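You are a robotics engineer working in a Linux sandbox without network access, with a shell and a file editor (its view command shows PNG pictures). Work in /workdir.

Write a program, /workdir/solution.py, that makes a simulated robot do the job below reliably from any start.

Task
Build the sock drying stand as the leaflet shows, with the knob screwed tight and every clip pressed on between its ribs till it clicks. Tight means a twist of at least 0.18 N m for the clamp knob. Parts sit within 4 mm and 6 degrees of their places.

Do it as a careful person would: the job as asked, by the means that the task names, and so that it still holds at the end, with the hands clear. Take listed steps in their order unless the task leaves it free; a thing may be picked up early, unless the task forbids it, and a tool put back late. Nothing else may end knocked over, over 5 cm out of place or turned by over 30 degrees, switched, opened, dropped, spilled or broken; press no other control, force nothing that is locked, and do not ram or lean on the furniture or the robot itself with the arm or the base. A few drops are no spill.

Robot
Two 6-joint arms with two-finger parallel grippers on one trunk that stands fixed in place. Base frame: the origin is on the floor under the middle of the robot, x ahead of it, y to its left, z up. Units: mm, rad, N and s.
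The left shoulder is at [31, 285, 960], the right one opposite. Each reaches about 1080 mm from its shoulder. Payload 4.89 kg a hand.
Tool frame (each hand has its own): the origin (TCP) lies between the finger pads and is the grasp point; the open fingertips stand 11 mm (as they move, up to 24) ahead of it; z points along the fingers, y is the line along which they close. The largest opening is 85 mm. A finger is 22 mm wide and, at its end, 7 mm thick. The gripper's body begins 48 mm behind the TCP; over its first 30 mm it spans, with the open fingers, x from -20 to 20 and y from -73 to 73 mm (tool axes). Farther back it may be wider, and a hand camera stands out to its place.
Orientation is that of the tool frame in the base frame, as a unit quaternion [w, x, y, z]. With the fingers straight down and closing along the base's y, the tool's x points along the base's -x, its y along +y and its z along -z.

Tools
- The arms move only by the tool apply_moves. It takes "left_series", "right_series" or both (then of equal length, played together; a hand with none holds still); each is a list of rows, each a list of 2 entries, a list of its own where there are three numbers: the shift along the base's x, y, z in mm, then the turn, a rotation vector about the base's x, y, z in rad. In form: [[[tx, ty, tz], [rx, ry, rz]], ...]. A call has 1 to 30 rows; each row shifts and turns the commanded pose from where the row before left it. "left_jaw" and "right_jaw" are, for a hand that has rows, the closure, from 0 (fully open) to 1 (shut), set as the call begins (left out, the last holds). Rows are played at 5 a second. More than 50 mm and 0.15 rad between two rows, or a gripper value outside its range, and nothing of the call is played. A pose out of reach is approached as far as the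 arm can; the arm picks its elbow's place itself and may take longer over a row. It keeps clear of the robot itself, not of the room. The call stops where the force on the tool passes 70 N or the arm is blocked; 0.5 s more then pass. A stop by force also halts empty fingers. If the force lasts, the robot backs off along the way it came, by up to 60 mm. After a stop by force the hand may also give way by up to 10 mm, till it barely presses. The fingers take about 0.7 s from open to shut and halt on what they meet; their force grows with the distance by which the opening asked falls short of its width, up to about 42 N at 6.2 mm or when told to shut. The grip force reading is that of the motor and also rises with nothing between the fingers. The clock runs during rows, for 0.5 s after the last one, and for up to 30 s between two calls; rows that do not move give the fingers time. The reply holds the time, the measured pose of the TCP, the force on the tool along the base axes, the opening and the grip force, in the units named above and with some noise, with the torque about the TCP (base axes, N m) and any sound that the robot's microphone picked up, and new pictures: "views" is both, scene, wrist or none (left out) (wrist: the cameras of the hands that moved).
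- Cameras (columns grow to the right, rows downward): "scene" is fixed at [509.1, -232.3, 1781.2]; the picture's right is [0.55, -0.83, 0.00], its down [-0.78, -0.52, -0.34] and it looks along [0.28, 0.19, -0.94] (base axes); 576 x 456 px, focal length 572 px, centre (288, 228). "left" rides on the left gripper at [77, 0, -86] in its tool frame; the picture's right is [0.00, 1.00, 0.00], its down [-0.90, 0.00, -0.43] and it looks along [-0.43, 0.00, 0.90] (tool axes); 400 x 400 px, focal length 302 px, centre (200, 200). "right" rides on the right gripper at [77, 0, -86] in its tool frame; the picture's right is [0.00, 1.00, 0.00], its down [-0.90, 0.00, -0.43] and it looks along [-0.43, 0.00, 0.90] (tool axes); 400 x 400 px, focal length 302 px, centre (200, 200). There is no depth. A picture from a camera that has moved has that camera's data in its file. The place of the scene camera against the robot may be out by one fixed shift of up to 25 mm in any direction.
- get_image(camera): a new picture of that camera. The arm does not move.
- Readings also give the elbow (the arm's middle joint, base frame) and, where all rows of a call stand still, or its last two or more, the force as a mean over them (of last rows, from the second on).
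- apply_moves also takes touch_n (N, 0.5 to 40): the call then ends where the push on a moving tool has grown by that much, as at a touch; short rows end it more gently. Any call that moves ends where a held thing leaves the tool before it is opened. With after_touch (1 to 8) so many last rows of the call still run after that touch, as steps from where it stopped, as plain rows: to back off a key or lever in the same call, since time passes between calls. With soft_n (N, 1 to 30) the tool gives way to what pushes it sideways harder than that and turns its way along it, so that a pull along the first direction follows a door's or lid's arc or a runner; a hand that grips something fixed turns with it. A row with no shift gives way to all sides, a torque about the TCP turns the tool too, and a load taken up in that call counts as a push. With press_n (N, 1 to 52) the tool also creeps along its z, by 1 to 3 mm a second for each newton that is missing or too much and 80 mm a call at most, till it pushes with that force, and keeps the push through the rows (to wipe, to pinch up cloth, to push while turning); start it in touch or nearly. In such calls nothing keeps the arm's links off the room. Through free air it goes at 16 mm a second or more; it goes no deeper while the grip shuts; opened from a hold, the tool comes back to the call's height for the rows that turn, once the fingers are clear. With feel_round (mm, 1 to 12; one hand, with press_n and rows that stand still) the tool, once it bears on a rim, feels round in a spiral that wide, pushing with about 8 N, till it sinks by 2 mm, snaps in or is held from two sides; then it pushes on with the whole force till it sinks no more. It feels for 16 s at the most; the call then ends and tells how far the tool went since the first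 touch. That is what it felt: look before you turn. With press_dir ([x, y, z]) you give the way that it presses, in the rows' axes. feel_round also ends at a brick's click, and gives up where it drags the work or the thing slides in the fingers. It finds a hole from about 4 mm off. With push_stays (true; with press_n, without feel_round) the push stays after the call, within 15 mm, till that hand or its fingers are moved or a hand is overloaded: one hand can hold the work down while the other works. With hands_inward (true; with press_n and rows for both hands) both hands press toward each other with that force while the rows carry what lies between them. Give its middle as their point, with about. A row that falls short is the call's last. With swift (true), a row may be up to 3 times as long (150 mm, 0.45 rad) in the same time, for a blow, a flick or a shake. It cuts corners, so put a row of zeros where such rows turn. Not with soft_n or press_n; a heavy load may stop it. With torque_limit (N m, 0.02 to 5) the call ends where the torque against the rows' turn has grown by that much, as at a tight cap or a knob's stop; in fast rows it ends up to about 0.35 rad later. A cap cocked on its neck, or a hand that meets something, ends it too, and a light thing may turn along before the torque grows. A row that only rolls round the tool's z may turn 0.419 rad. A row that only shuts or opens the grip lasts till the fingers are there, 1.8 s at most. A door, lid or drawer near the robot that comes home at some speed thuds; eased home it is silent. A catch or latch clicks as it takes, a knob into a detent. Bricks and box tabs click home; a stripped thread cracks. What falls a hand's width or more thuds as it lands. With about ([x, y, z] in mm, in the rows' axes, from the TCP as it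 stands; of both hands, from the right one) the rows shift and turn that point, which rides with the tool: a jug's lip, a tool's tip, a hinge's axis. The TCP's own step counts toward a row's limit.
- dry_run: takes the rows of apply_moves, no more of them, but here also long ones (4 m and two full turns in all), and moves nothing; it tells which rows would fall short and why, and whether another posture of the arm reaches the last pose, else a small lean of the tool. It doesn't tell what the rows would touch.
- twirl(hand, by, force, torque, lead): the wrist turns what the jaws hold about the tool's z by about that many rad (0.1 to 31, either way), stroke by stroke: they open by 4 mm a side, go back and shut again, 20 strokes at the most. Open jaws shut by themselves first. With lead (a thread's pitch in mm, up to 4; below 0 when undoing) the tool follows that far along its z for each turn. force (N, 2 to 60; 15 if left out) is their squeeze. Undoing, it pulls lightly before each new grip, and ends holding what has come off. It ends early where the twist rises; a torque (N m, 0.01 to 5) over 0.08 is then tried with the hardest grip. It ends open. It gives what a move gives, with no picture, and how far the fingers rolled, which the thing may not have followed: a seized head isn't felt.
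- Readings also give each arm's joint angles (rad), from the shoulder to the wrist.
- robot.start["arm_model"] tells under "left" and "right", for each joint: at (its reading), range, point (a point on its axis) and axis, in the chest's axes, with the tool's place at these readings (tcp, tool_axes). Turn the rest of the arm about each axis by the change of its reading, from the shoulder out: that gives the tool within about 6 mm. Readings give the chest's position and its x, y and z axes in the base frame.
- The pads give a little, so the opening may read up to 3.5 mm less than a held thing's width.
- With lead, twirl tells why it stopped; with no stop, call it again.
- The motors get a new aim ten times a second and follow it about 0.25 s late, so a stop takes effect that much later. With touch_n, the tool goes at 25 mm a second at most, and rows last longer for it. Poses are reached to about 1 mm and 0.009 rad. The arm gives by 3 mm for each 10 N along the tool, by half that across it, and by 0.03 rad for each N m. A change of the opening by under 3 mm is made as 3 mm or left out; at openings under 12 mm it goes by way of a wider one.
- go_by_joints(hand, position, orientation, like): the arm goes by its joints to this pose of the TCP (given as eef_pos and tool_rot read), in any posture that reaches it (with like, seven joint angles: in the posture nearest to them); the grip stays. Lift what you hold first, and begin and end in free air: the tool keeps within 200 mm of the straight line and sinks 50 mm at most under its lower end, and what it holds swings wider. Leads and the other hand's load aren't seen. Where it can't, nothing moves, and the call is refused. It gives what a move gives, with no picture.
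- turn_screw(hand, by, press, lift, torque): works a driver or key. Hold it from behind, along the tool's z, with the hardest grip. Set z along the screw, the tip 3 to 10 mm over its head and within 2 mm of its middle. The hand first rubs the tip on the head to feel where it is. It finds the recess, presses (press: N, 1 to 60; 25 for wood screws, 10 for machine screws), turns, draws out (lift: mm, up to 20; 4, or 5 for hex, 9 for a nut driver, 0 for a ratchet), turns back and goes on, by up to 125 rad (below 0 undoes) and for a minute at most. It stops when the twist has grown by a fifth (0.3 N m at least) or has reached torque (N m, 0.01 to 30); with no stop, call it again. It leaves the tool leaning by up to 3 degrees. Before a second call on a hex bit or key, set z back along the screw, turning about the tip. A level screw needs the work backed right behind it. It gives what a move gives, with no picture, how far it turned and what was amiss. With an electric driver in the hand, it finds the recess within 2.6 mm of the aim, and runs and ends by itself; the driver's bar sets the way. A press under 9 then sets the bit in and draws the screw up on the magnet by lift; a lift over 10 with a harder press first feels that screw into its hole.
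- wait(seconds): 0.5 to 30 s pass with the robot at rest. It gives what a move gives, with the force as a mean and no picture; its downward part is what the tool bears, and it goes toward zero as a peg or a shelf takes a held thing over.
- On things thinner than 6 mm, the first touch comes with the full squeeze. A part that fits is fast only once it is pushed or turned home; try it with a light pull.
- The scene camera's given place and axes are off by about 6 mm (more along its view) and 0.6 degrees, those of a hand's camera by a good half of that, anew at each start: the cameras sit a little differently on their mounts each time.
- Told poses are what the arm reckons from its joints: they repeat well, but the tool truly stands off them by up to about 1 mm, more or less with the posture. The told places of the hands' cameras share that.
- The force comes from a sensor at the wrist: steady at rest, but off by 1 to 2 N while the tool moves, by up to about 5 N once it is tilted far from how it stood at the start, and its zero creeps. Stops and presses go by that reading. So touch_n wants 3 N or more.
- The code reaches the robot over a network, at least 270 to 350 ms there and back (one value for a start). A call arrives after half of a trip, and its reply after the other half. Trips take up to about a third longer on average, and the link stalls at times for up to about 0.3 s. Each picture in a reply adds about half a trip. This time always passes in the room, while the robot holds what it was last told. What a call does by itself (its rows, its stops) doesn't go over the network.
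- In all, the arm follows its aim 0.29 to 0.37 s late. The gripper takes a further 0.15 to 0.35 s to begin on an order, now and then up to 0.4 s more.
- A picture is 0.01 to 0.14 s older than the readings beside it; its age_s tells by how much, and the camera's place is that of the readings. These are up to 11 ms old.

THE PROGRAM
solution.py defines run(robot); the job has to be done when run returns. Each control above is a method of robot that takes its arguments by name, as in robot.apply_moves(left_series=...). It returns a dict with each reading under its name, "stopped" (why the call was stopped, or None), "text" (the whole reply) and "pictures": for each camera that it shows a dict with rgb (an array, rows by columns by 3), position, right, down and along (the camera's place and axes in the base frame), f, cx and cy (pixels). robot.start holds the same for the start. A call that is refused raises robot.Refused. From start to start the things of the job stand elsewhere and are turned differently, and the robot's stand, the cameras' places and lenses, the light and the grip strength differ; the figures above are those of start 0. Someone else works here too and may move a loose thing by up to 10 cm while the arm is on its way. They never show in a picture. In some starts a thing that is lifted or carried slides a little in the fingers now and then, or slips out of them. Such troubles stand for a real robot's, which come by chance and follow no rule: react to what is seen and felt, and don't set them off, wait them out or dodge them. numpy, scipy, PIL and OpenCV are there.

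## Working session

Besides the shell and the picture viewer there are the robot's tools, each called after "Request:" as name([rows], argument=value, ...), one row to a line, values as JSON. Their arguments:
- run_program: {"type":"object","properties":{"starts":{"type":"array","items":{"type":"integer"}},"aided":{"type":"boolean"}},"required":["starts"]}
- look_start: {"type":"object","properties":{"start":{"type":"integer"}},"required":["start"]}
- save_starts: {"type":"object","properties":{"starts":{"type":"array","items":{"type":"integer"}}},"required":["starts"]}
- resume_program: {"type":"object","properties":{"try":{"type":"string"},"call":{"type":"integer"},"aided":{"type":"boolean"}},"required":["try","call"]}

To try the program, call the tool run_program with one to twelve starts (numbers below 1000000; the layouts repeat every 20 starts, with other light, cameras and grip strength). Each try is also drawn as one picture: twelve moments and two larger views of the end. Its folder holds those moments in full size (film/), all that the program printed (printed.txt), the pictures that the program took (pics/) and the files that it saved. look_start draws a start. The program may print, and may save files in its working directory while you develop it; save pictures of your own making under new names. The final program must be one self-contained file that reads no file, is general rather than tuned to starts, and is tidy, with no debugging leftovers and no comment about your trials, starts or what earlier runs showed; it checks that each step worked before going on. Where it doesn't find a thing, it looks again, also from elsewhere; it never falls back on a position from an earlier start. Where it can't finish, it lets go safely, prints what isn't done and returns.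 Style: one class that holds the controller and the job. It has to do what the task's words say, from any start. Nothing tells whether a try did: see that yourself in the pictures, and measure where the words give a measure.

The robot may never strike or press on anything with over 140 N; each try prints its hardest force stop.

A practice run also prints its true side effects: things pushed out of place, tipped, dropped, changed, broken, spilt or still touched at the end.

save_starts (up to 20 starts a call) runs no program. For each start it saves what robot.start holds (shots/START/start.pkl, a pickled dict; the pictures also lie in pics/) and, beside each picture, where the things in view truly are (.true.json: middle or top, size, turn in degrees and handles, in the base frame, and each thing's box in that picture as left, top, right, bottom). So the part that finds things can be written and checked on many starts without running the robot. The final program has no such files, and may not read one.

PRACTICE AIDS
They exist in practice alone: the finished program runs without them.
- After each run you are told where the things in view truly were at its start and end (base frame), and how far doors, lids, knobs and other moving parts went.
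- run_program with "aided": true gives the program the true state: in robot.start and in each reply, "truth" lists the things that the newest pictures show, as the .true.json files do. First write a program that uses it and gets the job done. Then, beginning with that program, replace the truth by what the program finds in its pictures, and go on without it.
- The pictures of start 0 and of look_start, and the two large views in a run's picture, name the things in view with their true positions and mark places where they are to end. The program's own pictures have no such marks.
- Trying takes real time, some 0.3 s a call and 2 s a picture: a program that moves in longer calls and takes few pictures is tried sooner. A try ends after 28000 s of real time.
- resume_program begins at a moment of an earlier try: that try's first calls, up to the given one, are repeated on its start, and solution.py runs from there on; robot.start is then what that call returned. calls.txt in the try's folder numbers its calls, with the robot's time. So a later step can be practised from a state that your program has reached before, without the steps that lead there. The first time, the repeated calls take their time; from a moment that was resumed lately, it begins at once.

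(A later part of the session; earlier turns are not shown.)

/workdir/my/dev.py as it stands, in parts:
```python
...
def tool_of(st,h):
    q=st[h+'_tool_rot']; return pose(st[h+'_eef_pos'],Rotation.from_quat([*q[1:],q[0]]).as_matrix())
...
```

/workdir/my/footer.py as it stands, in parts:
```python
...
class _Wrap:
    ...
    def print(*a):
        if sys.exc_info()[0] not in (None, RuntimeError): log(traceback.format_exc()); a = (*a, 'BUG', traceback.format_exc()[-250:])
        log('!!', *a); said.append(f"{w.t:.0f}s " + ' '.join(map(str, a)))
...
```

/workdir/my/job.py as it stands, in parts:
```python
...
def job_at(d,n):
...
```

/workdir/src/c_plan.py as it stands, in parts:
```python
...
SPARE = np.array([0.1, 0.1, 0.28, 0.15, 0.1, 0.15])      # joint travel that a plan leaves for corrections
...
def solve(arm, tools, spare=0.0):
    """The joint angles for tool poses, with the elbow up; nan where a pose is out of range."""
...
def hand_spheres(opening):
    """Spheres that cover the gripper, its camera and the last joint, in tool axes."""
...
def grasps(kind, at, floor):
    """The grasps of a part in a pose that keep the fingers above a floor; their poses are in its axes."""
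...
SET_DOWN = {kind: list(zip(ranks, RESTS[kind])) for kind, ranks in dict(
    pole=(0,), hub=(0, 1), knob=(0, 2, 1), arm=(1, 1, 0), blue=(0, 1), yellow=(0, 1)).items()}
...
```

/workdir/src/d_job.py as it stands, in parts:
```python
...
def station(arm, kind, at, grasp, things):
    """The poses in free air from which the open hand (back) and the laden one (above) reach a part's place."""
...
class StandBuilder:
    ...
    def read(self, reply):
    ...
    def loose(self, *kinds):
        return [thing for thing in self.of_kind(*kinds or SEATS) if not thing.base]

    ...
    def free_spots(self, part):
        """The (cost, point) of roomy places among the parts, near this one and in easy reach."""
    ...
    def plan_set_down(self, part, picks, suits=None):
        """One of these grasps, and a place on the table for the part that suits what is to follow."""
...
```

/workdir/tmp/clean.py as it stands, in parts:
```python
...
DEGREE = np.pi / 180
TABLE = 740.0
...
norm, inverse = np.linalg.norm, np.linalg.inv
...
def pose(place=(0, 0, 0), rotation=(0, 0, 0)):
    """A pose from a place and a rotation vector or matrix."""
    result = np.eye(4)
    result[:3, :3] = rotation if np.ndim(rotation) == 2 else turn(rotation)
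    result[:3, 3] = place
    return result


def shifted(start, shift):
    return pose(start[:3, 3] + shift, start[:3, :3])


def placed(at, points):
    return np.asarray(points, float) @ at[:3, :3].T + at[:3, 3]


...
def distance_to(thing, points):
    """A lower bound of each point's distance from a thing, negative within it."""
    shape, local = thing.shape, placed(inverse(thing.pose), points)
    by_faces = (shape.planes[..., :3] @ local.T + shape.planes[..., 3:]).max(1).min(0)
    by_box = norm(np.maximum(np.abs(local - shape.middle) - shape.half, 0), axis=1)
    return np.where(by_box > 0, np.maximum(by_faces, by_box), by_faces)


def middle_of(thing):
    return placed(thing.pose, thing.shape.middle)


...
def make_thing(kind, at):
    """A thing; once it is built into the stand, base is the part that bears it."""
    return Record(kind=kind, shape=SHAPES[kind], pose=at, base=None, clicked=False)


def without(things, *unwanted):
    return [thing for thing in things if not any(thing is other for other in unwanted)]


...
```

```bash
cd /workdir; grep -n "#100 " -A75 runs/023_start422/log.txt | grep -v "^[0-9]*-    #1[01][0-9] .* touch_n" | cut -c1-210 | head -70; cat src/c_plan.py | sed -n 100,363p
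```

```text
190:    #100 t312.2 cpu0.1 r n30 {} p[757.8, 40.6, 1045.0] F[0.1, -0.3, -1.2] Tz-0.01 o12.0 g41.3  right joints allow a turn about the tool's z of: [4.887, -1.047]
191-    #101 t314.7 cpu0.0 r n8 {'views': 'wrist'} p[662.5, 10.3, 1031.4] F[0.1, -0.2, -0.4] Tz0.0 o12.0 g41.8  right joints allow a turn about the tool's z of: [5.411, -0.524]
192-  see_held arm@[693.0, 4.0, 1005.0] -> None err[3.7, -0.5, 0.0] yaw167/167.0 tilt0/0
193-  refit pole@[714.0, 0.0, 752.0] -> fit(n448 s0.92 w0.87) err[-0.5, 0.6, -0.5] yaw-13/167.0 tilt0/1
194-  refit hub@[714.0, -1.0, 930.0] -> fit(n447 s0.92 w0.88) err[-1.3, 1.0, 0.0] yaw77/77.0 tilt2/2
195-  refit arm@[735.0, -5.0, 953.0] -> fit(n39 s1.00 w1.00) err[-0.9, 0.8, 0.7] yaw-13/-13.0 tilt4/5
196-  refit arm@[711.0, -21.0, 954.0] -> fit(n101 s0.82 w0.77) err[-1.0, 1.0, -0.0] yaw-103/-103.0 tilt3/4
197-  refit arm@[720.0, 19.0, 954.0] -> fit(n106 s0.83 w0.82) err[-1.9, 0.8, -1.4] yaw77/77.0 tilt4/4
198-    #102 t316.9 cpu0.2 r n4 {} p[666.6, 9.3, 1007.5] F[0.1, -0.2, 0.1] Tz-0.02 o12.0 g41.8  right joints allow a turn about the tool's z of: [5.411, -0.524]
199-    #103 t318.2 cpu0.0 r n2 {'touch_n': 4.5} p[665.4, 9.4, 1004.2] F[0.1, -0.6, 0.8] Tz-0.01 o12.0 g41.8  right joints allow a turn about the tool's z of: [5.411, -0.524]
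200-    #104 t320.4 cpu0.0 r n14 {'touch_n': 4.5} p[666.4, 9.6, 1001.8] F[-0.8, 0.1, 1.0] Tz-0.02 o12.0 g41.9 stopped in row 7 (right hand): the force on the tool changed by as much as was asked; the  right joi
201-    #105 t323.1 cpu0.0 r n17 {'touch_n': 4.5} p[665.0, 9.6, 1001.7] F[0.0, -1.2, 1.2] Tz-0.02 o12.0 g41.4 stopped in row 9 (right hand): the force on the tool changed by as much as was asked; the  right joi
202-    #106 t325.8 cpu0.0 r n17 {'touch_n': 4.5} p[667.0, 8.9, 1001.4] F[-0.4, -0.5, 0.3] Tz0.01 o12.0 g41.5 stopped in row 9 (right hand): the force on the tool changed by as much as was asked; the  right joi
203-    #107 t328.5 cpu0.0 r n17 {'touch_n': 4.5} p[663.9, 9.9, 1001.8] F[-0.4, -1.0, 0.6] Tz0.01 o12.0 g41.4 stopped in row 10 (right hand): the force on the tool changed by as much as was asked; the right joi
204-    #108 t331.2 cpu0.0 r n17 {'touch_n': 4.5} p[667.8, 9.2, 1001.8] F[0.7, -0.9, 1.5] Tz-0.01 o12.0 g41.6 stopped in row 9 (right hand): the force on the tool changed by as much as was asked; the  right joi
205-    #109 t333.8 cpu0.0 r n17 {'touch_n': 4.5} p[665.1, 9.1, 1002.0] F[0.4, -0.5, 1.2] Tz0.03 o12.0 g41.7 stopped in row 9 (right hand): the force on the tool changed by as much as was asked; the  right join
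206-  push_home arm@[696.0, 3.0, 975.0] -> False err[6.3, -1.5, -29.4] yaw167/167.0 tilt0/0
207-    #110 t335.2 cpu0.0 r n2 {} p[665.0, 8.2, 1002.3] F[-0.2, -0.7, -1.1] Tz0.01 o12.0 g42.3  right joints allow a turn about the tool's z of: [5.411, -0.524]
208-    #111 t337.0 cpu0.0 r n4 {'touch_n': 4.5} p[665.0, 8.2, 1015.6] F[0.5, -0.2, -0.6] Tz-0.03 o12.0 g41.7  right joints allow a turn about the tool's z of: [5.411, -0.524]
209-    #112 t338.8 cpu0.0 r n4 {'views': 'wrist'} p[658.4, 11.2, 1031.9] F[-0.2, -0.1, -0.9] Tz0.0 o12.0 g41.4  right joints allow a turn about the tool's z of: [5.411, -0.524]
210-  see_held arm@[694.0, 4.0, 1004.0] -> None err[8.1, -1.5, 0.4] yaw167/167.0 tilt2/0
211-  refit pole@[714.0, 0.0, 752.0] -> fit(n454 s0.88 w0.78) err[0.1, 0.5, -0.5] yaw-13/167.0 tilt1/1
212-  refit hub@[715.0, -1.0, 930.0] -> fit(n454 s0.88 w0.78) err[-1.4, 0.8, 0.0] yaw77/77.0 tilt2/2
213-  refit arm@[736.0, -6.0, 953.0] -> fit(n34 s1.00 w1.00) err[-1.1, 0.4, 0.8] yaw-13/-13.0 tilt4/5
214-  refit arm@[712.0, -21.0, 954.0] -> fit(n104 s0.46 w0.42) err[-1.4, 0.7, -0.1] yaw-103/-103.0 tilt3/4
215-  refit arm@[721.0, 18.0, 954.0] -> fit(n108 s0.89 w0.88) err[-1.8, 0.6, -1.1] yaw77/77.0 tilt4/4
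216-    #113 t341.0 cpu0.3 r n4 {} p[661.1, 10.3, 1007.7] F[0.5, -0.6, 0.5] Tz0.01 o12.0 g42.0  right joints allow a turn about the tool's z of: [5.411, -0.524]
217-    #114 t342.6 cpu0.0 r n3 {'touch_n': 4.5} p[661.3, 10.5, 1003.7] F[-0.3, -0.5, 0.4] Tz-0.01 o12.0 g41.9  right joints allow a turn about the tool's z of: [5.411, -0.524]
218-    #115 t344.7 cpu0.0 r n14 {'touch_n': 4.5} p[661.8, 11.0, 1001.0] F[0.1, -1.0, 0.9] Tz0.02 o12.0 g41.9 stopped in row 7 (right hand): the force on the tool changed by as much as was asked; the  right joi
219-    #116 t347.4 cpu0.0 r n17 {'touch_n': 4.5} p[661.0, 9.0, 1001.0] F[0.5, -0.4, 1.0] Tz0.0 o12.0 g41.6 stopped in row 9 (right hand): the force on the tool changed by as much as was asked; the  right joint
220-    #117 t350.2 cpu0.0 r n17 {'touch_n': 4.5} p[659.9, 11.3, 1000.9] F[-0.4, -0.2, 1.7] Tz0.0 o12.0 g41.7 stopped in row 10 (right hand): the force on the tool changed by as much as was asked; the right joi
221-    #118 t352.9 cpu0.0 r n17 {'touch_n': 4.5} p[663.7, 9.8, 1001.1] F[-0.4, -0.4, 0.3] Tz0.0 o12.0 g41.7 stopped in row 9 (right hand): the force on the tool changed by as much as was asked; the  right join
222-    #119 t355.8 cpu0.0 r n17 {'touch_n': 4.5} p[660.4, 10.4, 1000.9] F[0.6, -0.9, 0.5] Tz-0.01 o12.0 g41.8 stopped in row 10 (right hand): the force on the tool changed by as much as was asked; the right jo
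223-    #120 t358.4 cpu0.0 r n17 {'touch_n': 4.5} p[663.6, 10.2, 1001.1] F[0.2, -1.0, 1.0] Tz0.01 o12.0 g42.1 stopped in row 9 (right hand): the force on the tool changed by as much as was asked; the  right joi
224-  push_home arm@[699.0, 3.0, 974.0] -> False err[13.9, -2.5, -31.0] yaw167/167.0 tilt0/0
225-    #121 t359.7 cpu0.0 r n2 {} p[663.7, 10.1, 1001.1] F[0.3, -1.5, 0.6] Tz0.01 o12.0 g41.9  right joints allow a turn about the tool's z of: [5.411, -0.524]
226-    #122 t361.5 cpu0.0 r n4 {'touch_n': 4.5} p[663.7, 10.2, 1015.8] F[0.2, -0.5, 0.1] Tz-0.02 o12.0 g41.7  right joints allow a turn about the tool's z of: [5.411, -0.524]
227-!! Setback: the arm does not go into its seat.
228-put_away right
229-let_go right
230-    #123 t363.4 cpu0.0 r n30 {'touch_n': 4.5} p[663.9, 10.4, 1000.8] F[0.6, -0.6, 1.3] Tz0.01 o12.0 g42.0 stopped in row 5 (right hand): the force on the tool changed by as much as was asked; the  right joi
231-    #124 t365.0 cpu0.0 r n1 {'right_jaw': 0.65} p[663.9, 10.3, 1000.8] F[0.5, -0.6, 0.5] Tz0.01 o29.7 g0.0  right joints allow a turn about the tool's z of: [5.411, -0.524] | heard: thud, thud
232-    #125 t366.9 cpu0.0 r n5 {'views': 'wrist'} p[663.2, 10.4, 1049.1] F[0.1, -0.6, -0.3] Tz-0.04 o29.7 g0.0  right joints allow a turn about the tool's z of: [5.411, -0.524]
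233-search 
234-    #126 t369.5 cpu0.1 r n7 {'views': 'wrist', 'right_jaw': 0.0} p[636.2, 16.4, 1123.4] F[0.4, -0.2, -0.4] Tz-0.03 o85.1 g0.2  right joints allow a turn about the tool's z of: [4.887, -1.047]
235-  refit pole@[714.0, -0.0, 752.0] -> fit(n389 s0.92 w0.92) err[0.0, 0.7, -0.5] yaw-13/167.0 tilt1/1
236-  refit hub@[715.0, -1.0, 930.0] -> fit(n388 s0.92 w0.89) err[-1.5, 1.2, 0.0] yaw77/77.0 tilt2/1
237-  refit arm@[736.0, -5.0, 953.0] -> fit(n44 s0.97 w0.96) err[-1.2, 1.0, -0.2] yaw-13/-13.0 tilt4/4
238-  refit arm@[712.0, -20.0, 954.0] -> fit(n77 s0.93 w0.92) err[-1.3, 1.2, 1.0] yaw-103/-103.0 tilt3/3
239-  refit arm@[720.0, 19.0, 954.0] -> fit(n128 s0.96 w0.96) err[-2.0, 1.3, -0.6] yaw77/77.0 tilt4/3
240-  fit_seated arm@[696.0, 4.0, 955.0] -> fit(n135 s0.03 w0.03) err[-100.0, -60.7, 5.9] yaw167/77.0 tilt2/3
241-  found_seated arm@[700.0, 3.0, 974.0] -> False err[-96.7, -61.3, 22.7] yaw167/77.0 tilt0/3
242-    #127 t372.0 cpu0.2 r n6 {'views': 'wrist', 'right_jaw': 0.0} p[639.5, 16.7, 961.7] F[0.3, -1.3, 0.3] Tz0.0 o85.1 g0.0  right joints allow a turn about the tool's z of: [4.887, -1.047]
243-    #128 t376.3 cpu1.9 r n6 {'views': 'wrist', 'right_jaw': 0.0} p[699.3, -59.8, 1019.8] F[-0.4, -0.2, 0.3] Tz-0.02 o85.1 g0.1  right joints allow a turn about the tool's z of: [5.061, -0.873]
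244-    #129 t383.1 cpu2.1 r n18 {} p[520.8, -450.1, 1050.0] F[0.5, -0.5, -0.2] Tz-0.02 o85.1 g0.2  right joints allow a turn about the tool's z of: [3.316, -2.618]
245-    #130 t386.3 cpu0.0 l n11 {'views': 'wrist', 'left_jaw': 0.0} p[700.3, 159.5, 1019.8] F[-0.5, 0.5, 0.4] Tz0.0 o85.1 g0.0  left joints allow a turn about the tool's z of: [2.443, -3.665]
246-    #131 t390.6 cpu1.4 l n9 {} p[519.1, 450.3, 1050.4] F[-0.3, -0.4, -0.2] Tz0.0 o85.1 g0.1  left joints allow a turn about the tool's z of: [2.618, -3.316]
247-    #132 t393.4 cpu0.0 r n9 {'views': 'wrist', 'right_jaw': 0.0} p[699.3, -279.7, 1019.6] F[0.6, -0.8, -0.4] Tz-0.02 o85.1 g0.1  right joints allow a turn about the tool's z of: [2.967, -2.967]
248-    #133 t397.1 cpu0.6 r n9 {'views': 'wrist', 'right_jaw': 0.0} p[873.5, -91.1, 1007.4] F[0.4, -0.2, 0.5] Tz0.02 o85.1 g0.1  right joints allow a turn about the tool's z of: [3.491, -2.443]
249-    #134 t400.9 cpu0.1 r n13 {} p[519.2, -450.6, 1050.3] F[0.5, -0.3, -0.1] Tz-0.03 o85.1 g0.0  right joints allow a turn about the tool's z of: [3.316, -2.618]
250-    #135 t404.5 cpu0.0 l n13 {'views': 'wrist', 'left_jaw': 0.0} p[870.6, 183.0, 1007.1] F[-0.6, 1.7, 0.4] Tz-0.08 o85.1 g0.0  left joints allow a turn about the tool's z of: [2.269, -3.665]
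251-    #136 t407.6 cpu0.1 l n9 {'views': 'wrist', 'left_jaw': 0.0} p[699.5, 380.4, 1020.3] F[-0.5, 0.1, 0.1] Tz0.0 o85.1 g0.1  left joints allow a turn about the tool's z of: [2.793, -3.142]
252-  refit batten@[971.0, 387.0, 740.0] -> fit(n110 s0.89 w0.73) 
253-    #137 t411.4 cpu0.9 l n9 {'views': 'wrist', 'left_jaw': 0.0} p[532.8, 568.9, 956.5] F[-0.2, 0.6, 0.2] Tz-0.01 o85.1 g0.0  left joints allow a turn about the tool's z of: [3.142, -2.793]
254-    #138 t413.8 cpu0.1 l n6 {} p[520.5, 450.5, 1050.0] F[-0.1, 0.4, -0.3] Tz0.0 o85.1 g0.1  left joints allow a turn about the tool's z of: [2.618, -3.316]
255-    #139 t417.6 cpu0.0 r n14 {'views': 'wrist', 'right_jaw': 0.0} p[868.8, -292.7, 1007.8] F[0.4, 0.0, 0.1] Tz-0.01 o85.1 g0.1  right joints allow a turn about the tool's z of: [4.538, -1.396]
256-    #140 t422.1 cpu0.9 r n12 {} p[519.4, -450.1, 1049.9] F[0.1, -0.8, -0.6] Tz-0.03 o85.1 g0.0  right joints allow a turn about the tool's z of: [3.316, -2.618]
257-    #141 t425.1 cpu0.0 l n10 {'views': 'wrist', 'left_jaw': 0.0} p[867.2, 383.4, 1007.4] F[-0.1, 0.8, -0.4] Tz-0.05 o85.1 g0.0  left joints allow a turn about the tool's z of: [3.665, -2.269]
258-  refit batten@[967.0, 388.0, 740.0] -> fit(n154 s1.00 w1.00) 
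259-    #142 t427.9 cpu0.1 l n8 {} p[519.6, 450.4, 1050.0] F[0.1, 0.5, 0.4] Tz0.01 o85.1 g0.0  left joints allow a turn about the tool's z of: [2.618, -3.316]
        own = np.vstack([own, np.pad(placed(load[1], part_points(load[0])), ((0, 0), (0, 1)))])
    centres = own[:, :3] @ tools[:, :3, :3].transpose(0, 2, 1) + tools[:, None, :3, 3]
    return np.hstack([np.dstack([centres, np.tile(own[:, 3], (len(tools), 1))]), links])


def clearance(spheres, things, other=None, floor=TABLE):
    """For each row of spheres, its least gap to a floor, to things and to the other arm's spheres."""
    centres, radii = spheres[..., :3], spheres[..., 3]
    gaps = centres[..., 2] - radii - floor
    for thing in things:
        way = centres - middle_of(thing)
        near = dot(way, way) < (radii + thing.shape.radius + 2 * FREE) ** 2
        if near.any():
            gaps[near] = np.minimum(gaps[near], distance_to(thing, centres[near]) - radii[near])
    if other is not None:
        ways = cdist(centres.reshape(-1, 3), other[:, :3]) - other[:, 3]
        gaps = np.minimum(gaps, ways.min(1).reshape(gaps.shape) - radii)
    return gaps.min(1)


def rows_needed(tools):
    """For each step between these poses, the share of a row that it takes."""
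    tools = np.asarray(tools)
    cosines = ((tools[1:, :3, :3] * tools[:-1, :3, :3]).sum((1, 2)) - 1) / 2
    return np.maximum(norm(np.diff(tools[:, :3, 3], axis=0), axis=1) / ROW_SHIFT,
                      np.arccos(np.clip(cosines, -1, 1)) / ROW_TURN)


def straight(start, end, step=ROW_SHIFT):
    """The poses, one a row, along a straight way."""
    shift, rotation = end[:3, 3] - start[:3, 3], turn_between(start, end)
    count = int(max(norm(shift) / step, norm(rotation) / ROW_TURN)) + 1
    return [pose(start[:3, 3] + k / count * shift, turn(k / count * rotation) @ start[:3, :3])
            for k in range(1, count + 1)]


def joint_way(arm, start, end, per_row=1):
    """The joint angles, so many a row, of an even move of all joints."""
    rows = int(10 * rows_needed(forward(arm, np.linspace(start, end, 11))[0]).max()) + 1
    return np.linspace(start, end, per_row * rows + 1)[1:]


def vias(arm, joints, laden):
    """Postures near this one that a way may lead through, and what each costs in mm of the way."""
    tool = forward(arm, joints)[0][0]
    inward, across = unit((arm.base - tool[:3, 3]) * (1, 1, 0)), -arm.mirror[1] * Y
    shifts = [0 * X, 50 * inward, 130 * inward, 150 * across, 300 * across] + [70 * X, 140 * X] * laden
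    plain = solve(arm, [shifted(tool, up * Z + shift) for up in (25, 70, 130, 200, 280) for shift in shifts]
                  + [shifted(tool, -back * tool[:3, 2]) for back in (40, 90)])
    postures = np.vstack([plain, joints + STRAYS])
    within = ((postures > arm.limits[:, 0] + STRETCHED) & (postures < arm.limits[:, 1] - STRETCHED)).all(1)
    return postures[within], np.repeat((10, 400), (len(plain), len(STRAYS)))[within]


def route(arm, start, end, things, other, opening, load, front, margin):
    """The tool poses, one a row, of the shortest free way between two postures, or None.

    A load is carried well in from the front, so that it is over the table if it falls.
    """
    def gaps(joints):
        spheres = body(arm, joints, opening, load)
        return np.column_stack([clearance(spheres, [], None, CRUISE), clearance(spheres, things, other)])

    @functools.lru_cache(maxsize=None)
    def free(a, b):
        return (gaps(joint_way(arm, postures[a], postures[b], 3)) > np.minimum(needed[a], needed[b])).all()

    (first, first_costs), (last, last_costs) = (vias(arm, joints, bool(load)) for joints in (start, end))
    postures = np.vstack([start, end, first, last])
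    places, room = forward(arm, postures)[0][:, :3, 3], gaps(postures)
    needed = np.vstack([np.minimum(margin, room[:2]) - 2, np.full_like(room[2:], margin)])
    lengths = np.hypot(cdist(places, places), 200 * cdist(postures, postures, "chebyshev"))
    for share in (0.15, 0.5, 0.85) if load else ():
        lengths *= 1 + ramp(np.add.outer(share * places[:, 0], (1 - share) * places[:, 0]) - front, 120, 10)
    lengths += np.where((room > needed).all(1), np.concatenate([(1, 1), first_costs, last_costs]), np.inf)
    for _ in range(500):
        previous, way = dijkstra(lengths, indices=0, return_predecessors=True)[1], [1]
        while way[0] > 0:
            way.insert(0, previous[way[0]])
        if way[0] < 0:
            break
        legs = list(zip(way, way[1:]))
        barred = next((leg for leg in sorted(legs, key=min) if not free(*leg)), None)
        if not barred:
            return list(forward(arm, np.vstack([joint_way(arm, postures[a], postures[b]) for a, b in legs]))[0])
        lengths[barred] = np.inf
    return None


def way_out(arm, tool, direction, least, things, opening, load=None, other=None, spare=STRETCHED):
    """The nearest pose in free air, least or more along a straight line that the hand can follow."""
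    other = arm.neighbour if other is None else other
    for lengths in np.arange(0, 324, 12).reshape(3, -1):
        tools = np.array([shifted(tool, length * direction) for length in lengths])
        joints = solve(arm, tools, spare)
        reached = np.isnan(joints[:, 0]).cumsum() == 0
        if not reached[0]:
            return None
        spheres = body(arm, joints[reached], opening, load)
        gaps = clearance(spheres, things, other)
        if lengths[0] == 0:
            needed = min(1, gaps[0] - 1) if load else 1    # a load starts out in touch with what bears it
        for at, length, gap, low in zip(tools, lengths, gaps, clearance(spheres, [], None, CRUISE)):
            if gap < needed:
                return None
            if length >= least and min(gap, low) > FREE and (
                    load or clearance(body(arm, solve(arm, at), ANY_OPENING), things)[0] > FREE / 2):
                return at
        if not reached[-1]:
            return None
    return None


# ---------------------------------------------------------------------------- grasps and seats

TILTS = np.array([0, 15, -15, 30, -30, 45, -45, 60, -60]) * DEGREE
SWEEPS = [(0, 0, True), (0, 0, False), (0.5, 0, False)] + [    # tilt, its heading from the pull, and if flat side on
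    (tilt, k * QUARTER, False) for tilt in (0.78, 1.05) for k in (0, 1, -1, 2)]
SLACK = 18.0               # how much wider than a part the fingers open


def hold(closing, width, bite, beyond, toward=-Z, angles=(0, 180), final=(-1, -1), camera=0 * X,
         limit=np.inf, cost=0.0):
    """One way to hold a part, in its own axes.

    The fingers close on that width with their tips so far beyond the bite point.  They point at
    one of the angles (degrees) from toward, and reach no farther that way than limit.  At the
    final angles, with the camera on that side, the hand can put the part into its seat.
    """
    return Record(**locals())


CLIP_HOLDS = [hold(Y, 21, (0, 0, 46), 9, angles=(0, 95), final=(0, 31), limit=-36), hold(X, 16, (0, 0, 40), 8, cost=1),
              hold(X, 16, (0, 0, 16), 8, cost=2), hold(Z, 53, (0, 0, 26.5), 4, cost=3)]
HOLDS = dict(
    foot=[hold(axis, 32, (0, 0, 31), 10, limit=-15) for axis in (X, Y)],
    pole=[hold(axis, 16, (0, 0, z), 5, angles=angles, final=(40, 61), camera=-Z, cost=(z - 75) / 50 + more)
          for axis in (X, Y) for z in (75, 105, 135) for angles, more in (((0, 52), 0), ((52, 180), 0.6))],
    hub=[hold(axis, 58, (0, 0, 12), 5, final=(0, 31)) for axis in (X, Y)],
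    arm=[hold(Y, 12, (28, 0, 7), 4.5, final=(0, 31), camera=-X, limit=-1.5, angles=(0, 70)),
         hold(Y, 12, (80, 0, 7), 4.5, cost=1), hold(Z, 14, (80, 0, 7), 5), hold(Z, 14, (22, 0, 7), 5, cost=1),
         hold(Y, 12, (120, 0, 7), 4.5, cost=3), hold(Z, 14, (131, 0, 7), 5, cost=4),
         hold(X, 8, (0, 0, -8), 4, toward=Z, angles=(40, 50), cost=3)],
    knob=[way for axis in drum(1, (0,), 16)[1:8:2] for way in (
        hold(axis, 34.5, (0, 0, 15), 8, angles=(0, 95), final=(0, 16), limit=-6.5),
        hold(axis, 46.5, (0, 0, 2), 6, toward=Z, angles=(0, 95), cost=2))],
    blue=CLIP_HOLDS, yellow=CLIP_HOLDS)


def grasps(kind, at, floor):
    """The grasps of a part in a pose that keep the fingers above a floor; their poses are in its axes."""
    up = at[2, :3]
    for way in HOLDS[kind]:
        if abs(way.closing @ up) > 0.3:
            continue
        down = unit((way.closing @ up) * way.closing - up)
        ground = floor if placed(at, way.bite)[2] > floor else TABLE    # an end may hang down beside a support
        for tilt in TILTS:
            pointing = turn(tilt * way.closing) @ down
            angle = np.arccos(np.clip(pointing @ way.toward, -1, 1)) / DEGREE
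            if not way.angles[0] <= angle <= way.angles[1]:
                continue
            corners = way.bite + way.beyond * pointing + np.outer((11, -11), np.cross(way.closing, pointing))
            corners -= way.toward * max(0, (corners @ way.toward).max() - way.limit)
            corners -= down * max(0, ground + 2.5 - placed(at, corners)[:, 2].min())
            for side in (1, -1):
                axes = tool_axes(pointing, side * way.closing)
                yield Record(pose=pose(corners.mean(0) - fingertip(way.width) * pointing, axes), width=way.width,
                             final=way.final[0] <= angle <= way.final[1] and axes[:, 0] @ way.camera >= 0,
                             cost=way.cost + 2 * tilt ** 2)


def hooks(part, base):
    """Ways to set the shut fingers behind a part and sweep it along, best towards an arm's base.

    Each has the points of the part that will go with the fingers, and tells if those are all.
    """
    points, home = placed(part.pose, part_points(part.kind)), unit((base - middle_of(part)) * (1, 1, 0))
    low, lengthwise = points[:, 2].min() + 6.5, part.pose[:3, part.shape.half.argmax()] * (1, 1, 0)
    pulls = [turn(swing * Z) @ home for swing in (0, 0.5, -0.5, 1, -1, 1.6, -1.6, 2.5, -2.5)]
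    pulls += [unit(lengthwise), -unit(lengthwise)] if norm(lengthwise) > 0.5 else []
    fingers = hand_spheres(0)[hand_spheres(0)[:, 3] < 10]
    for pull, (tilt, lean, flat), share in itertools.product(pulls, SWEEPS, (0.5, 0.13, 0.87)):
        side, toward = np.cross(pull, Z), turn(lean * Z) @ pull
        axes = tool_axes(-np.cos(tilt) * Z - np.sin(tilt) * toward, toward if flat else np.cross(toward, Z))
        across = points @ side - np.interp(share, (0, 1), ((points @ side).min(), (points @ side).max()))
        across -= flat * 16 * (share - 0.5)    # the flat of a finger also draws what it only half covers
        near, centres = np.abs(across) < 16, fingers[:, :3] @ axes.T
        place = ((points[0] - fingertip(0) * axes[:, 2]) @ side - across[0]) * side
        place += (low - (centres[:, 2] - fingers[:, 3]).min()) * Z
        ways = points[:, None] - centres - place
        meets = np.hypot(ways @ side, ways @ Z) < fingers[:, 3] + 9
        place += ((ways @ pull - fingers[:, 3])[meets].min(initial=1e4) - 3.5) * pull
        whole = share == 0.5 or near.mean() > 0.6
        for roll in (0, np.pi):
            yield Record(pose=inverse(part.pose) @ pose(place, axes @ turn(roll * Z)), pull=pull, whole=whole,
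                         points=points if whole else points[near],
                         cost=2 * norm(pull - home) + tilt + abs(lean) + flat + 2 * abs(share - 0.5))


def hands_fit(first, second):
    """Whether two hands, open or shut, can be at these grasps of one part at the same time."""
    def gap(slack):
        a, b = (hand_spheres(round(grasp.width + slack)) for grasp in (first, second))
        return (cdist(placed(first.pose, a[:, :3]), placed(second.pose, b[:, :3])) - a[:, 3:] - b[:, 3]).min()

    return gap(SLACK) > 2 and gap(0) > 6


def seat(base, places, turns, rise, entry, rim, window, aside=0.0):
    """Where a kind goes on the part that bears it, and in how many turns about its own z.

    The hand stops to look at rise above the seat, and so far aside that the held part does not
    hide the other.  The part may first touch at entry.  At rim it passes only if it is within
    about window of the middle.
    """
    return Record(base=base, rise=rise, entry=entry, rim=rim, window=window, aside=aside,
                  poses=[place @ pose(rotation=2 * np.pi * k / turns * Z) for place in places for k in range(turns)])


THREAD, PITCH = 7.5, 1.25      # how far the knob goes down the stud once the threads meet, and how far a turn
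SEATS = dict(
    pole=seat("foot", [pose((0, 0, 12))], 4, 52, 32, 32, 0.7),
    hub=seat("pole", [pose((0, 0, 178))], 4, 71, 53, 23, 0.7, 28),
    arm=seat("hub", [pose(rotation=k * QUARTER * Z) @ pose((20, 0, 24)) for k in range(4)], 1, 50, 20, 20, 1.7, 8),
    knob=seat("pole", [pose((0, 0, 216 + THREAD))], 4, 27, 7.5, 7.5, 0.7, 15),
    blue=seat("arm", [pose((52.4, 0, -34))], 2, 69, 51, 44, 2),
    yellow=seat("arm", [pose((108.4, 0, -34))], 2, 69, 51, 44, 2))
CLIPS = ("blue", "yellow")
COUNTS = dict(foot=1, batten=1, hub=1, pole=1, knob=1, arm=4, blue=4, yellow=4)

# The rests in which a part may be set down, each with the number of regrasps that it then still needs.
SET_DOWN = {kind: list(zip(ranks, RESTS[kind])) for kind, ranks in dict(
    pole=(0,), hub=(0, 1), knob=(0, 2, 1), arm=(1, 1, 0), blue=(0, 1), yellow=(0, 1)).items()}
SITE_HEADING = -13 * DEGREE    # the stand's arms then lie aslant to the reach of both hands

# The height at which a part pivots in its seat, and the play that it has there.
PLAY = dict(pole=(16, (0.7, 0.7, 1e-3, 0.02, 0.02, 0.03)), hub=(12, (0.3, 0.3, 1e-3, 0.03, 0.03, 0.02)),
            arm=(0, (0.2, 0.2, 1e-3, 1e-3, 0.04, 0.03)))


def seat_pose(kind, base, place):
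    """The upright pose over which a part goes down into a seat of a base that may lean."""
    at, entry = base.pose @ place, SEATS[kind].entry
    return pose(placed(at, entry * Z) - entry * Z, heading_of(at) * Z)


def search_odds(tool, spread):
    """A grid of level offsets, and how likely a seat lies at each, for these spreads along a tool's x and y."""
    steps = np.arange(-6, 6.1, 0.25)
    offsets = box(steps, steps, (0,)).reshape(len(steps), -1, 3)
    across = unit(tool[:3, 1] * (1, 1, 0))
    distances = norm(offsets @ np.array([np.cross(across, Z), across]).T / spread, axis=-1)
    return offsets, (1 + distances ** 2 / 4) ** -3


def finished_stand(at):
    """The parts of the whole stand, with its foot in this pose."""
    things = [make_thing("foot", at)]
    for kind, where in SEATS.items():
        places = {tuple(place[:3, 3].round()): place for place in where.poses}.values()
        bases = [thing for thing in things if thing.kind == where.base]
        things += [make_thing(kind, base.pose @ place) for base in bases for place in places]
    return things
```

```bash
cd /workdir; export OPENBLAS_NUM_THREADS=1; cat my/job.py | cut -c1-240; sed -n 60,100p src/c_plan.py
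```

```text
"""job_at(folder, n): a StandBuilder with the belief at call n"""
exec(open('/workdir/my/show.py').read().split("if __name__")[0])
def job_at(d,n):
    RR=replies(d); R={r['n']:r for r in RR[1:]}
    job=StandBuilder(Record(start=RR[0])); r=R[min(k for k in R if k>=n and 'belief' in R[k])]
    job.read(R[n-1]); job.things=[]
    for k,a,b in r['belief']:
        t=make_thing(k,a); t.base=b or None; job.things.append(t)
    job.foot=job.of_kind('foot')[0]; job.site=job.foot.pose; job.area=np.array([630,-430.]),np.array([1070,550.])
    for t in job.things:
        if t.base: t.base=min(job.of_kind(SEATS[t.kind].base),key=lambda b:distance_to(b,[middle_of(t)])[0])
    job.busy=job.arms[1]
    return job,R
    knuckle = upper + fore + SIDESTEP * side
    tools = np.tile(np.eye(4), (len(heading), 1, 1))
    tools[:, :3] = np.stack([across, np.cross(pointing * arm.mirror, across), pointing * arm.mirror,
                             arm.base + (knuckle + WRIST * axis + HAND * pointing) * arm.mirror], -1)
    links = ([(k * upper + 138 * side, 70) for k in (0.5, 0.75, 1)]
             + [(upper + k * fore + 7 * side, 62 - 12 * k) for k in np.linspace(0, 1, 9)]
             + [(knuckle - k * side, 52) for k in (160, 90, 45)] + [(knuckle + k * axis, 52) for k in (-30, 10, 55)])
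    return tools, np.stack([np.column_stack([arm.base + centre * arm.mirror, np.full(len(centre), radius)])
                            for centre, radius in links], 1)


@functools.lru_cache(maxsize=None)
def hand_spheres(opening):
    """Spheres that cover the gripper, its camera and the last joint, in tool axes."""
    inner, tip = opening / 2, fingertip(opening)
    half = ([(x, inner + 3.75, tip - z, 3.75) for x in (-7, 0, 7) for z in (3.75, 12, 22, 32)]
            + [(x, inner + 10, tip - z, 8) for x in (-4, 4) for z in (16, 28)]
            + [(0, inner + 19, tip - 44, 17), (0, 25, -68, 23), (0, 53, -68, 24), (0, 38, -95, 32)])
    return np.array(half + [(x, -y, z, radius) for x, y, z, radius in half]
                    + [(0, 0, -70, 23), (66, 0, -100, 33), (86, 0, -103, 33)]
                    + [(*centre, 14) for centre in drum(38, (-89,), 12)]
                    + [(0, 0, -z, 49) for z in (105, 140, 175, 210, 245, 275)])


@functools.lru_cache(maxsize=None)
def part_points(kind):
    """Points all along a part's edges."""
    edges = SHAPES[kind].edges
    points = np.vstack([np.linspace(a, b, 2 + int(norm(b - a) / 10)) for a, b in zip(edges.a, edges.b)])
    return points[np.unique(np.round(points / 7) + 0.0, axis=0, return_index=True)[1]]


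def body(arm, joints, opening, load=None):
    """For each row of joint angles, the spheres of the whole arm and of a load (kind, pose in the tool).

    With several openings, the fingers are covered at each of them.
    """
    tools, links = forward(arm, joints)
    own = np.vstack([hand_spheres(round(each)) for each in np.atleast_1d(opening)])
    if load:
        own = np.vstack([own, np.pad(placed(load[1], part_points(load[0])), ((0, 0), (0, 1)))])
```

```bash
cd /workdir; export OPENBLAS_NUM_THREADS=1; cat > tmp/sd.py <<'EOF'
import sys; sys.argv=sys.argv[:1]
exec(open('/workdir/my/job.py').read())
job,R=job_at('runs/023_start422',112); job.read(R[122]); arm=job.arms[1]
part=min(job.loose('arm'),key=lambda t:norm(middle_of(t)-arm.tool[:3,3]))
g0=[g for g in grasps('arm',np.eye(4),-np.inf) if g.final]
print([(g.pose[:3,3].round(1),g.pose[:3,2].round(2)) for g in g0])
print('believed',(inverse(part.pose)@tool_of(R[111],'right'))[:3,3].round(1))
for g in g0:
  for dx,dz,sw in ((0,0,0),(5,0,0),(10,0,0),(-5,0,0),(-10,0,0),(0,-2,0),(0,-4,0),(0,3,0),(0,0,0.1),(0,0,-0.1),(0,0,0.3),(0,0,-0.3)):
    arm.part=part; arm.grasp=Record(pose=pose((dx,0,dz))@g.pose@pose(rotation=sw*Y),width=12); part.pose=arm.tool@inverse(arm.grasp.pose)
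    t0=time.time(); p=job.plan_set_down(part,[(0,arm,arm.grasp,arm.joints)])
    at=SET_DOWN['arm'][2][1].poses[0]; at=shifted(at,(800,-200,0)); tool=at@arm.grasp.pose
    hs=hand_spheres(30); c=placed(tool,hs[:,:3]); 
    print(dx,dz,sw,bool(p),f'{time.time()-t0:.1f}s floor gap {(c[:,2]-hs[:,3]).min()-TABLE:.1f} part gap {(distance_to(make_thing("arm",at),c)-hs[:,3]).min():.1f}')
  break
EOF
python tmp/sd.py | cut -c1-400
```

```text
[(array([28. ,  0. , 27.1]), array([ 0.,  0., -1.])), (array([33.2,  0. , 28.1]), array([-0.26,  0.  , -0.97])), (array([22.8,  0. , 28.1]), array([ 0.26,  0.  , -0.97])), (array([38. ,  0. , 28.3]), array([-0.5 ,  0.  , -0.87])), (array([18. ,  0. , 28.3]), array([ 0.5 ,  0.  , -0.87]))]
believed [31.3  0.6 26.9]
0 0 0 False 0.0s floor gap 18.0 part gap 9.0
5 0 0 False 0.0s floor gap 17.3 part gap 9.0
10 0 0 False 0.0s floor gap 16.5 part gap 9.0
-5 0 0 False 0.0s floor gap 18.8 part gap 9.0
-10 0 0 False 0.0s floor gap 19.6 part gap 9.0
0 -2 0 False 0.0s floor gap 16.1 part gap 9.0
0 -4 0 False 0.0s floor gap 14.1 part gap 9.0
0 3 0 False 0.0s floor gap 21.0 part gap 9.0
0 0 0.1 False 0.0s floor gap 17.8 part gap 9.0
0 0 -0.1 False 0.0s floor gap 18.5 part gap 9.0
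0 0 0.3 False 0.0s floor gap 17.8 part gap 9.0
0 0 -0.3 False 0.0s floor gap 18.1 part gap 9.0
```

```bash
cd /workdir; export OPENBLAS_NUM_THREADS=1; cat > tmp/sd.py <<'EOF'
import sys; sys.argv=sys.argv[:1]
exec(open('/workdir/my/job.py').read())
job,R=job_at('runs/023_start422',112); job.read(R[122]); arm=job.arms[1]
part=min(job.loose('arm'),key=lambda t:norm(middle_of(t)-arm.tool[:3,3]))
g=[g for g in grasps('arm',np.eye(4),-np.inf) if g.final][0]
arm.part=part; arm.grasp=Record(pose=g.pose,width=12); part.pose=arm.tool@inverse(arm.grasp.pose)
S=job.free_spots(part); print(len(S),[(round(c,1),p[:2].round().tolist()) for c,p in S[:6]])
for rank,way in SET_DOWN['arm']: print(rank,way.poses[0].round(2).tolist(),(way.poses[0]@g.pose)[:3,2].round(2))
import inspect
p=job.plan_set_down(part,[(0,arm,arm.grasp,arm.joints)]); print(p)
at=shifted(SET_DOWN['arm'][2][1].poses[0],S[0][1]); things=without(job.things,part)
for k in range(12):
    at=shifted(pose(rotation=k*30*DEGREE*Z)@SET_DOWN['arm'][2][1].poses[0],S[0][1])
    print(k,solve(arm,at@g.pose,SPARE).round(1),bool(station(arm,'arm',at,arm.grasp,things)))
EOF
python tmp/sd.py | cut -c1-400
```

```text
24 [(np.float64(0.7), [775.0, 245.0]), (np.float64(0.8), [775.0, 290.0]), (np.float64(1.1), [760.0, 335.0]), (np.float64(1.1), [820.0, 230.0]), (np.float64(1.2), [760.0, 380.0]), (np.float64(1.2), [775.0, 485.0])]
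1 [[1.0, 0.0, 0.0, -62.0], [0.0, 0.0, -1.0, -1.5], [0.0, 1.0, 0.0, 746.0], [0.0, 0.0, 0.0, 1.0]] [ 0.  1. -0.]
1 [[1.0, 0.0, 0.0, -62.0], [0.0, 0.0, 1.0, 1.5], [0.0, -1.0, 0.0, 746.0], [0.0, 0.0, 0.0, 1.0]] [ 0. -1. -0.]
0 [[0.99, 0.0, 0.15, -61.02], [0.0, 1.0, 0.0, 0.0], [-0.15, 0.0, 0.99, 760.15], [0.0, 0.0, 0.0, 1.0]] [-0.15  0.   -0.99]
None
0 [nan nan nan nan nan nan] False
1 [nan nan nan nan nan nan] False
2 [nan nan nan nan nan nan] False
3 [nan nan nan nan nan nan] False
4 [nan nan nan nan nan nan] False
5 [nan nan nan nan nan nan] False
6 [nan nan nan nan nan nan] False
7 [nan nan nan nan nan nan] False
8 [nan nan nan nan nan nan] False
9 [nan nan nan nan nan nan] False
10 [nan nan nan nan nan nan] False
11 [nan nan nan nan nan nan] False
```

```bash
cd /workdir; export OPENBLAS_NUM_THREADS=1; grep -n "def lying" -A6 src/a_geom.py; grep -n "CRUISE\b.*=\|^FREE\|^ROW_" src/*.py | head; cat tmp/unw.py | cut -c1-220; python tmp/unw.py 023 | cut -c1-200
```

```text
192:def lying(kind, rotation):
193-    """The pose of a part that is so turned and lies on the table, its middle over the origin."""
194-    shape, at = SHAPES[kind], pose(rotation=rotation)
195-    x, y, _ = placed(at, shape.middle)
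196-    return shifted(at, (-x, -y, TABLE - placed(at, shape.corners)[:, 2].min()))
197-
198-
src/b_vision.py:13:FREELY, IN_DEPTH, ASKANT = (15, 15, 5, 0.2, 0.2, 0.3), (1, 1, 20, 0.05, 0.05, 0.05), (2, 2, 0.05, 0.02, 0.02, 0.02)
src/c_plan.py:8:ROW_SHIFT, ROW_TURN, ROW_ROLL, MOST_ROWS = 46.0, 0.138, 0.4, 30
src/c_plan.py:9:FREE = 12.0                # clearance of fast moves
src/c_plan.py:11:CRUISE = TABLE + 55        # no loose part stands higher than this
import pickle,sys,glob,re,numpy as np
exec(open('tmp/place.py').read().split('for run in')[0])
for d in sorted(glob.glob(f'runs/{sys.argv[1]}_start*')):
    L=open(d+'/log.txt').read().split('\n')
    if 'UNWIND' not in L: continue
    rs=load(d); i=L.index('UNWIND'); n0=int(re.match(r'\s+#(\d+)',L[i+1]).group(1))
    out=[]
    for n in range(n0-1,n0+5):
        r=rs[n]; T=state(r); g=lambda k:[t for t in T if k in t['name']]
        h='left' if 'left_series' in r['args'] else 'right'
        if n==n0-1: j0=r[h+'_joint angles'][-1]; k0=g('knob')[0]['yaw']-g('pole')[0]['yaw']
        f=g('foot')[0]['yaw']; c=g('hub')[0]['centre']
        a=[wrap(np.degrees(np.arctan2(t['centre'][1]-c[1],t['centre'][0]-c[0]))-f) for t in g('stand arm')]
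        out.append(f"{np.degrees(r[h+'_joint angles'][-1]-j0):+.1f}:T{r[h+'_wrist_torque'][2]:+.2f} p{wrap(g('pole')[0]['yaw']-f):+.0f} a{np.mean(a):+.1f} k{g('knob')[0]['yaw']-g('pole')[0]['yaw']-k0:+.0f}")
    print(d[-3:],' | '.join(out))
412 +0.0:T+0.28 p+0 a-0.6 k+0 | -0.4:T+0.01 p+0 a-0.5 k+0 | -1.4:T-0.14 p+1 a+0.5 k+0 | -2.5:T-0.21 p+1 a+0.8 k+1 | -3.4:T-0.27 p+1 a+0.6 k+2 | -3.5:T+0.01 p+1 a+0.5 k+2
413 +0.0:T+0.28 p-2 a-3.1 k+0 | -0.5:T+0.06 p-1 a-2.6 k-1 | -1.7:T+0.00 p+0 a-1.3 k-1 | -2.5:T-0.02 p+1 a-0.4 k-1 | -3.2:T-0.06 p+1 a+0.2 k+0 | -3.8:T+0.00 p+1 a+0.4 k+0
414 +0.0:T+0.26 p+0 a+0.4 k+0 | -0.3:T-0.07 p+1 a+1.0 k-1 | -1.6:T-0.15 p+1 a+1.0 k+0 | -2.8:T-0.16 p+1 a+1.2 k+1 | -3.5:T-0.13 p+0 a+0.8 k+3 | -3.7:T+0.01 p+0 a+1.0 k+3
415 +0.0:T+0.30 p-2 a-2.9 k+0 | -0.4:T+0.01 p-1 a-2.3 k+0 | -1.6:T+0.00 p+0 a-1.3 k+0 | -2.7:T-0.03 p+1 a-0.2 k+0 | -3.2:T-0.19 p+1 a+0.1 k+0 | -3.1:T+0.00 p+1 a-0.2 k+0
416 +0.0:T+0.33 p-2 a-1.7 k+0 | -0.4:T+0.02 p-1 a-1.4 k+0 | -1.6:T+0.02 p+0 a-0.1 k+0 | -2.5:T-0.02 p+1 a+0.8 k+0 | -3.2:T-0.19 p+1 a+1.3 k+1 | -3.2:T+0.01 p+1 a+1.1 k+0
417 +0.0:T+0.30 p-1 a-1.8 k+0 | -0.4:T+0.01 p+0 a-1.1 k+0 | -1.6:T-0.05 p+1 a-0.0 k+0 | -2.3:T-0.23 p+1 a+0.1 k+0 | -3.7:T-0.23 p+1 a+0.5 k+2 | -4.3:T+0.02 p+1 a+0.5 k+2
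418 +0.0:T+0.31 p-1 a-1.6 k+0 | -0.3:T+0.23 p+0 a-1.3 k-1 | -1.2:T-0.06 p+0 a-0.6 k+0 | -2.3:T-0.30 p+1 a-0.2 k+0 | -3.6:T-0.25 p+1 a+0.2 k+1 | -4.2:T+0.01 p+0 a-0.2 k+2
419 +0.0:T+0.24 p-2 a-2.6 k+0 | -0.3:T+0.08 p-2 a-2.2 k+0 | -1.7:T-0.01 p+0 a-1.1 k-1 | -2.5:T-0.04 p+0 a-0.0 k+0 | -3.4:T-0.07 p+1 a+0.7 k+0 | -3.5:T+0.00 p+1 a+0.9 k+0
420 +0.0:T+0.26 p-1 a-1.3 k+0 | -0.3:T-0.01 p+0 a-0.8 k+0 | -1.3:T-0.15 p+1 a+0.1 k+0 | -2.3:T-0.27 p+0 a-0.1 k+2 | -3.3:T-0.25 p+0 a-0.1 k+3 | -3.2:T+0.01 p+0 a-0.7 k+2
421 +0.0:T+0.33 p-2 a-2.1 k+0 | -0.6:T-0.01 p-1 a-1.6 k-1 | -1.4:T+0.01 p+0 a-0.5 k-1 | -2.6:T+0.00 p+1 a+0.6 k-1 | -3.6:T-0.05 p+2 a+1.2 k-1 | -3.6:T+0.00 p+1 a+1.1 k+0
423 +0.0:T+0.31 p-1 a-1.0 k+0 | -0.2:T+0.02 p-1 a-0.5 k+0 | -1.9:T-0.06 p+1 a+1.0 k+0 | -2.0:T-0.18 p+1 a+1.2 k+0 | -3.4:T-0.25 p+1 a+1.4 k+1 | -3.4:T+0.00 p+1 a+1.2 k+1
```

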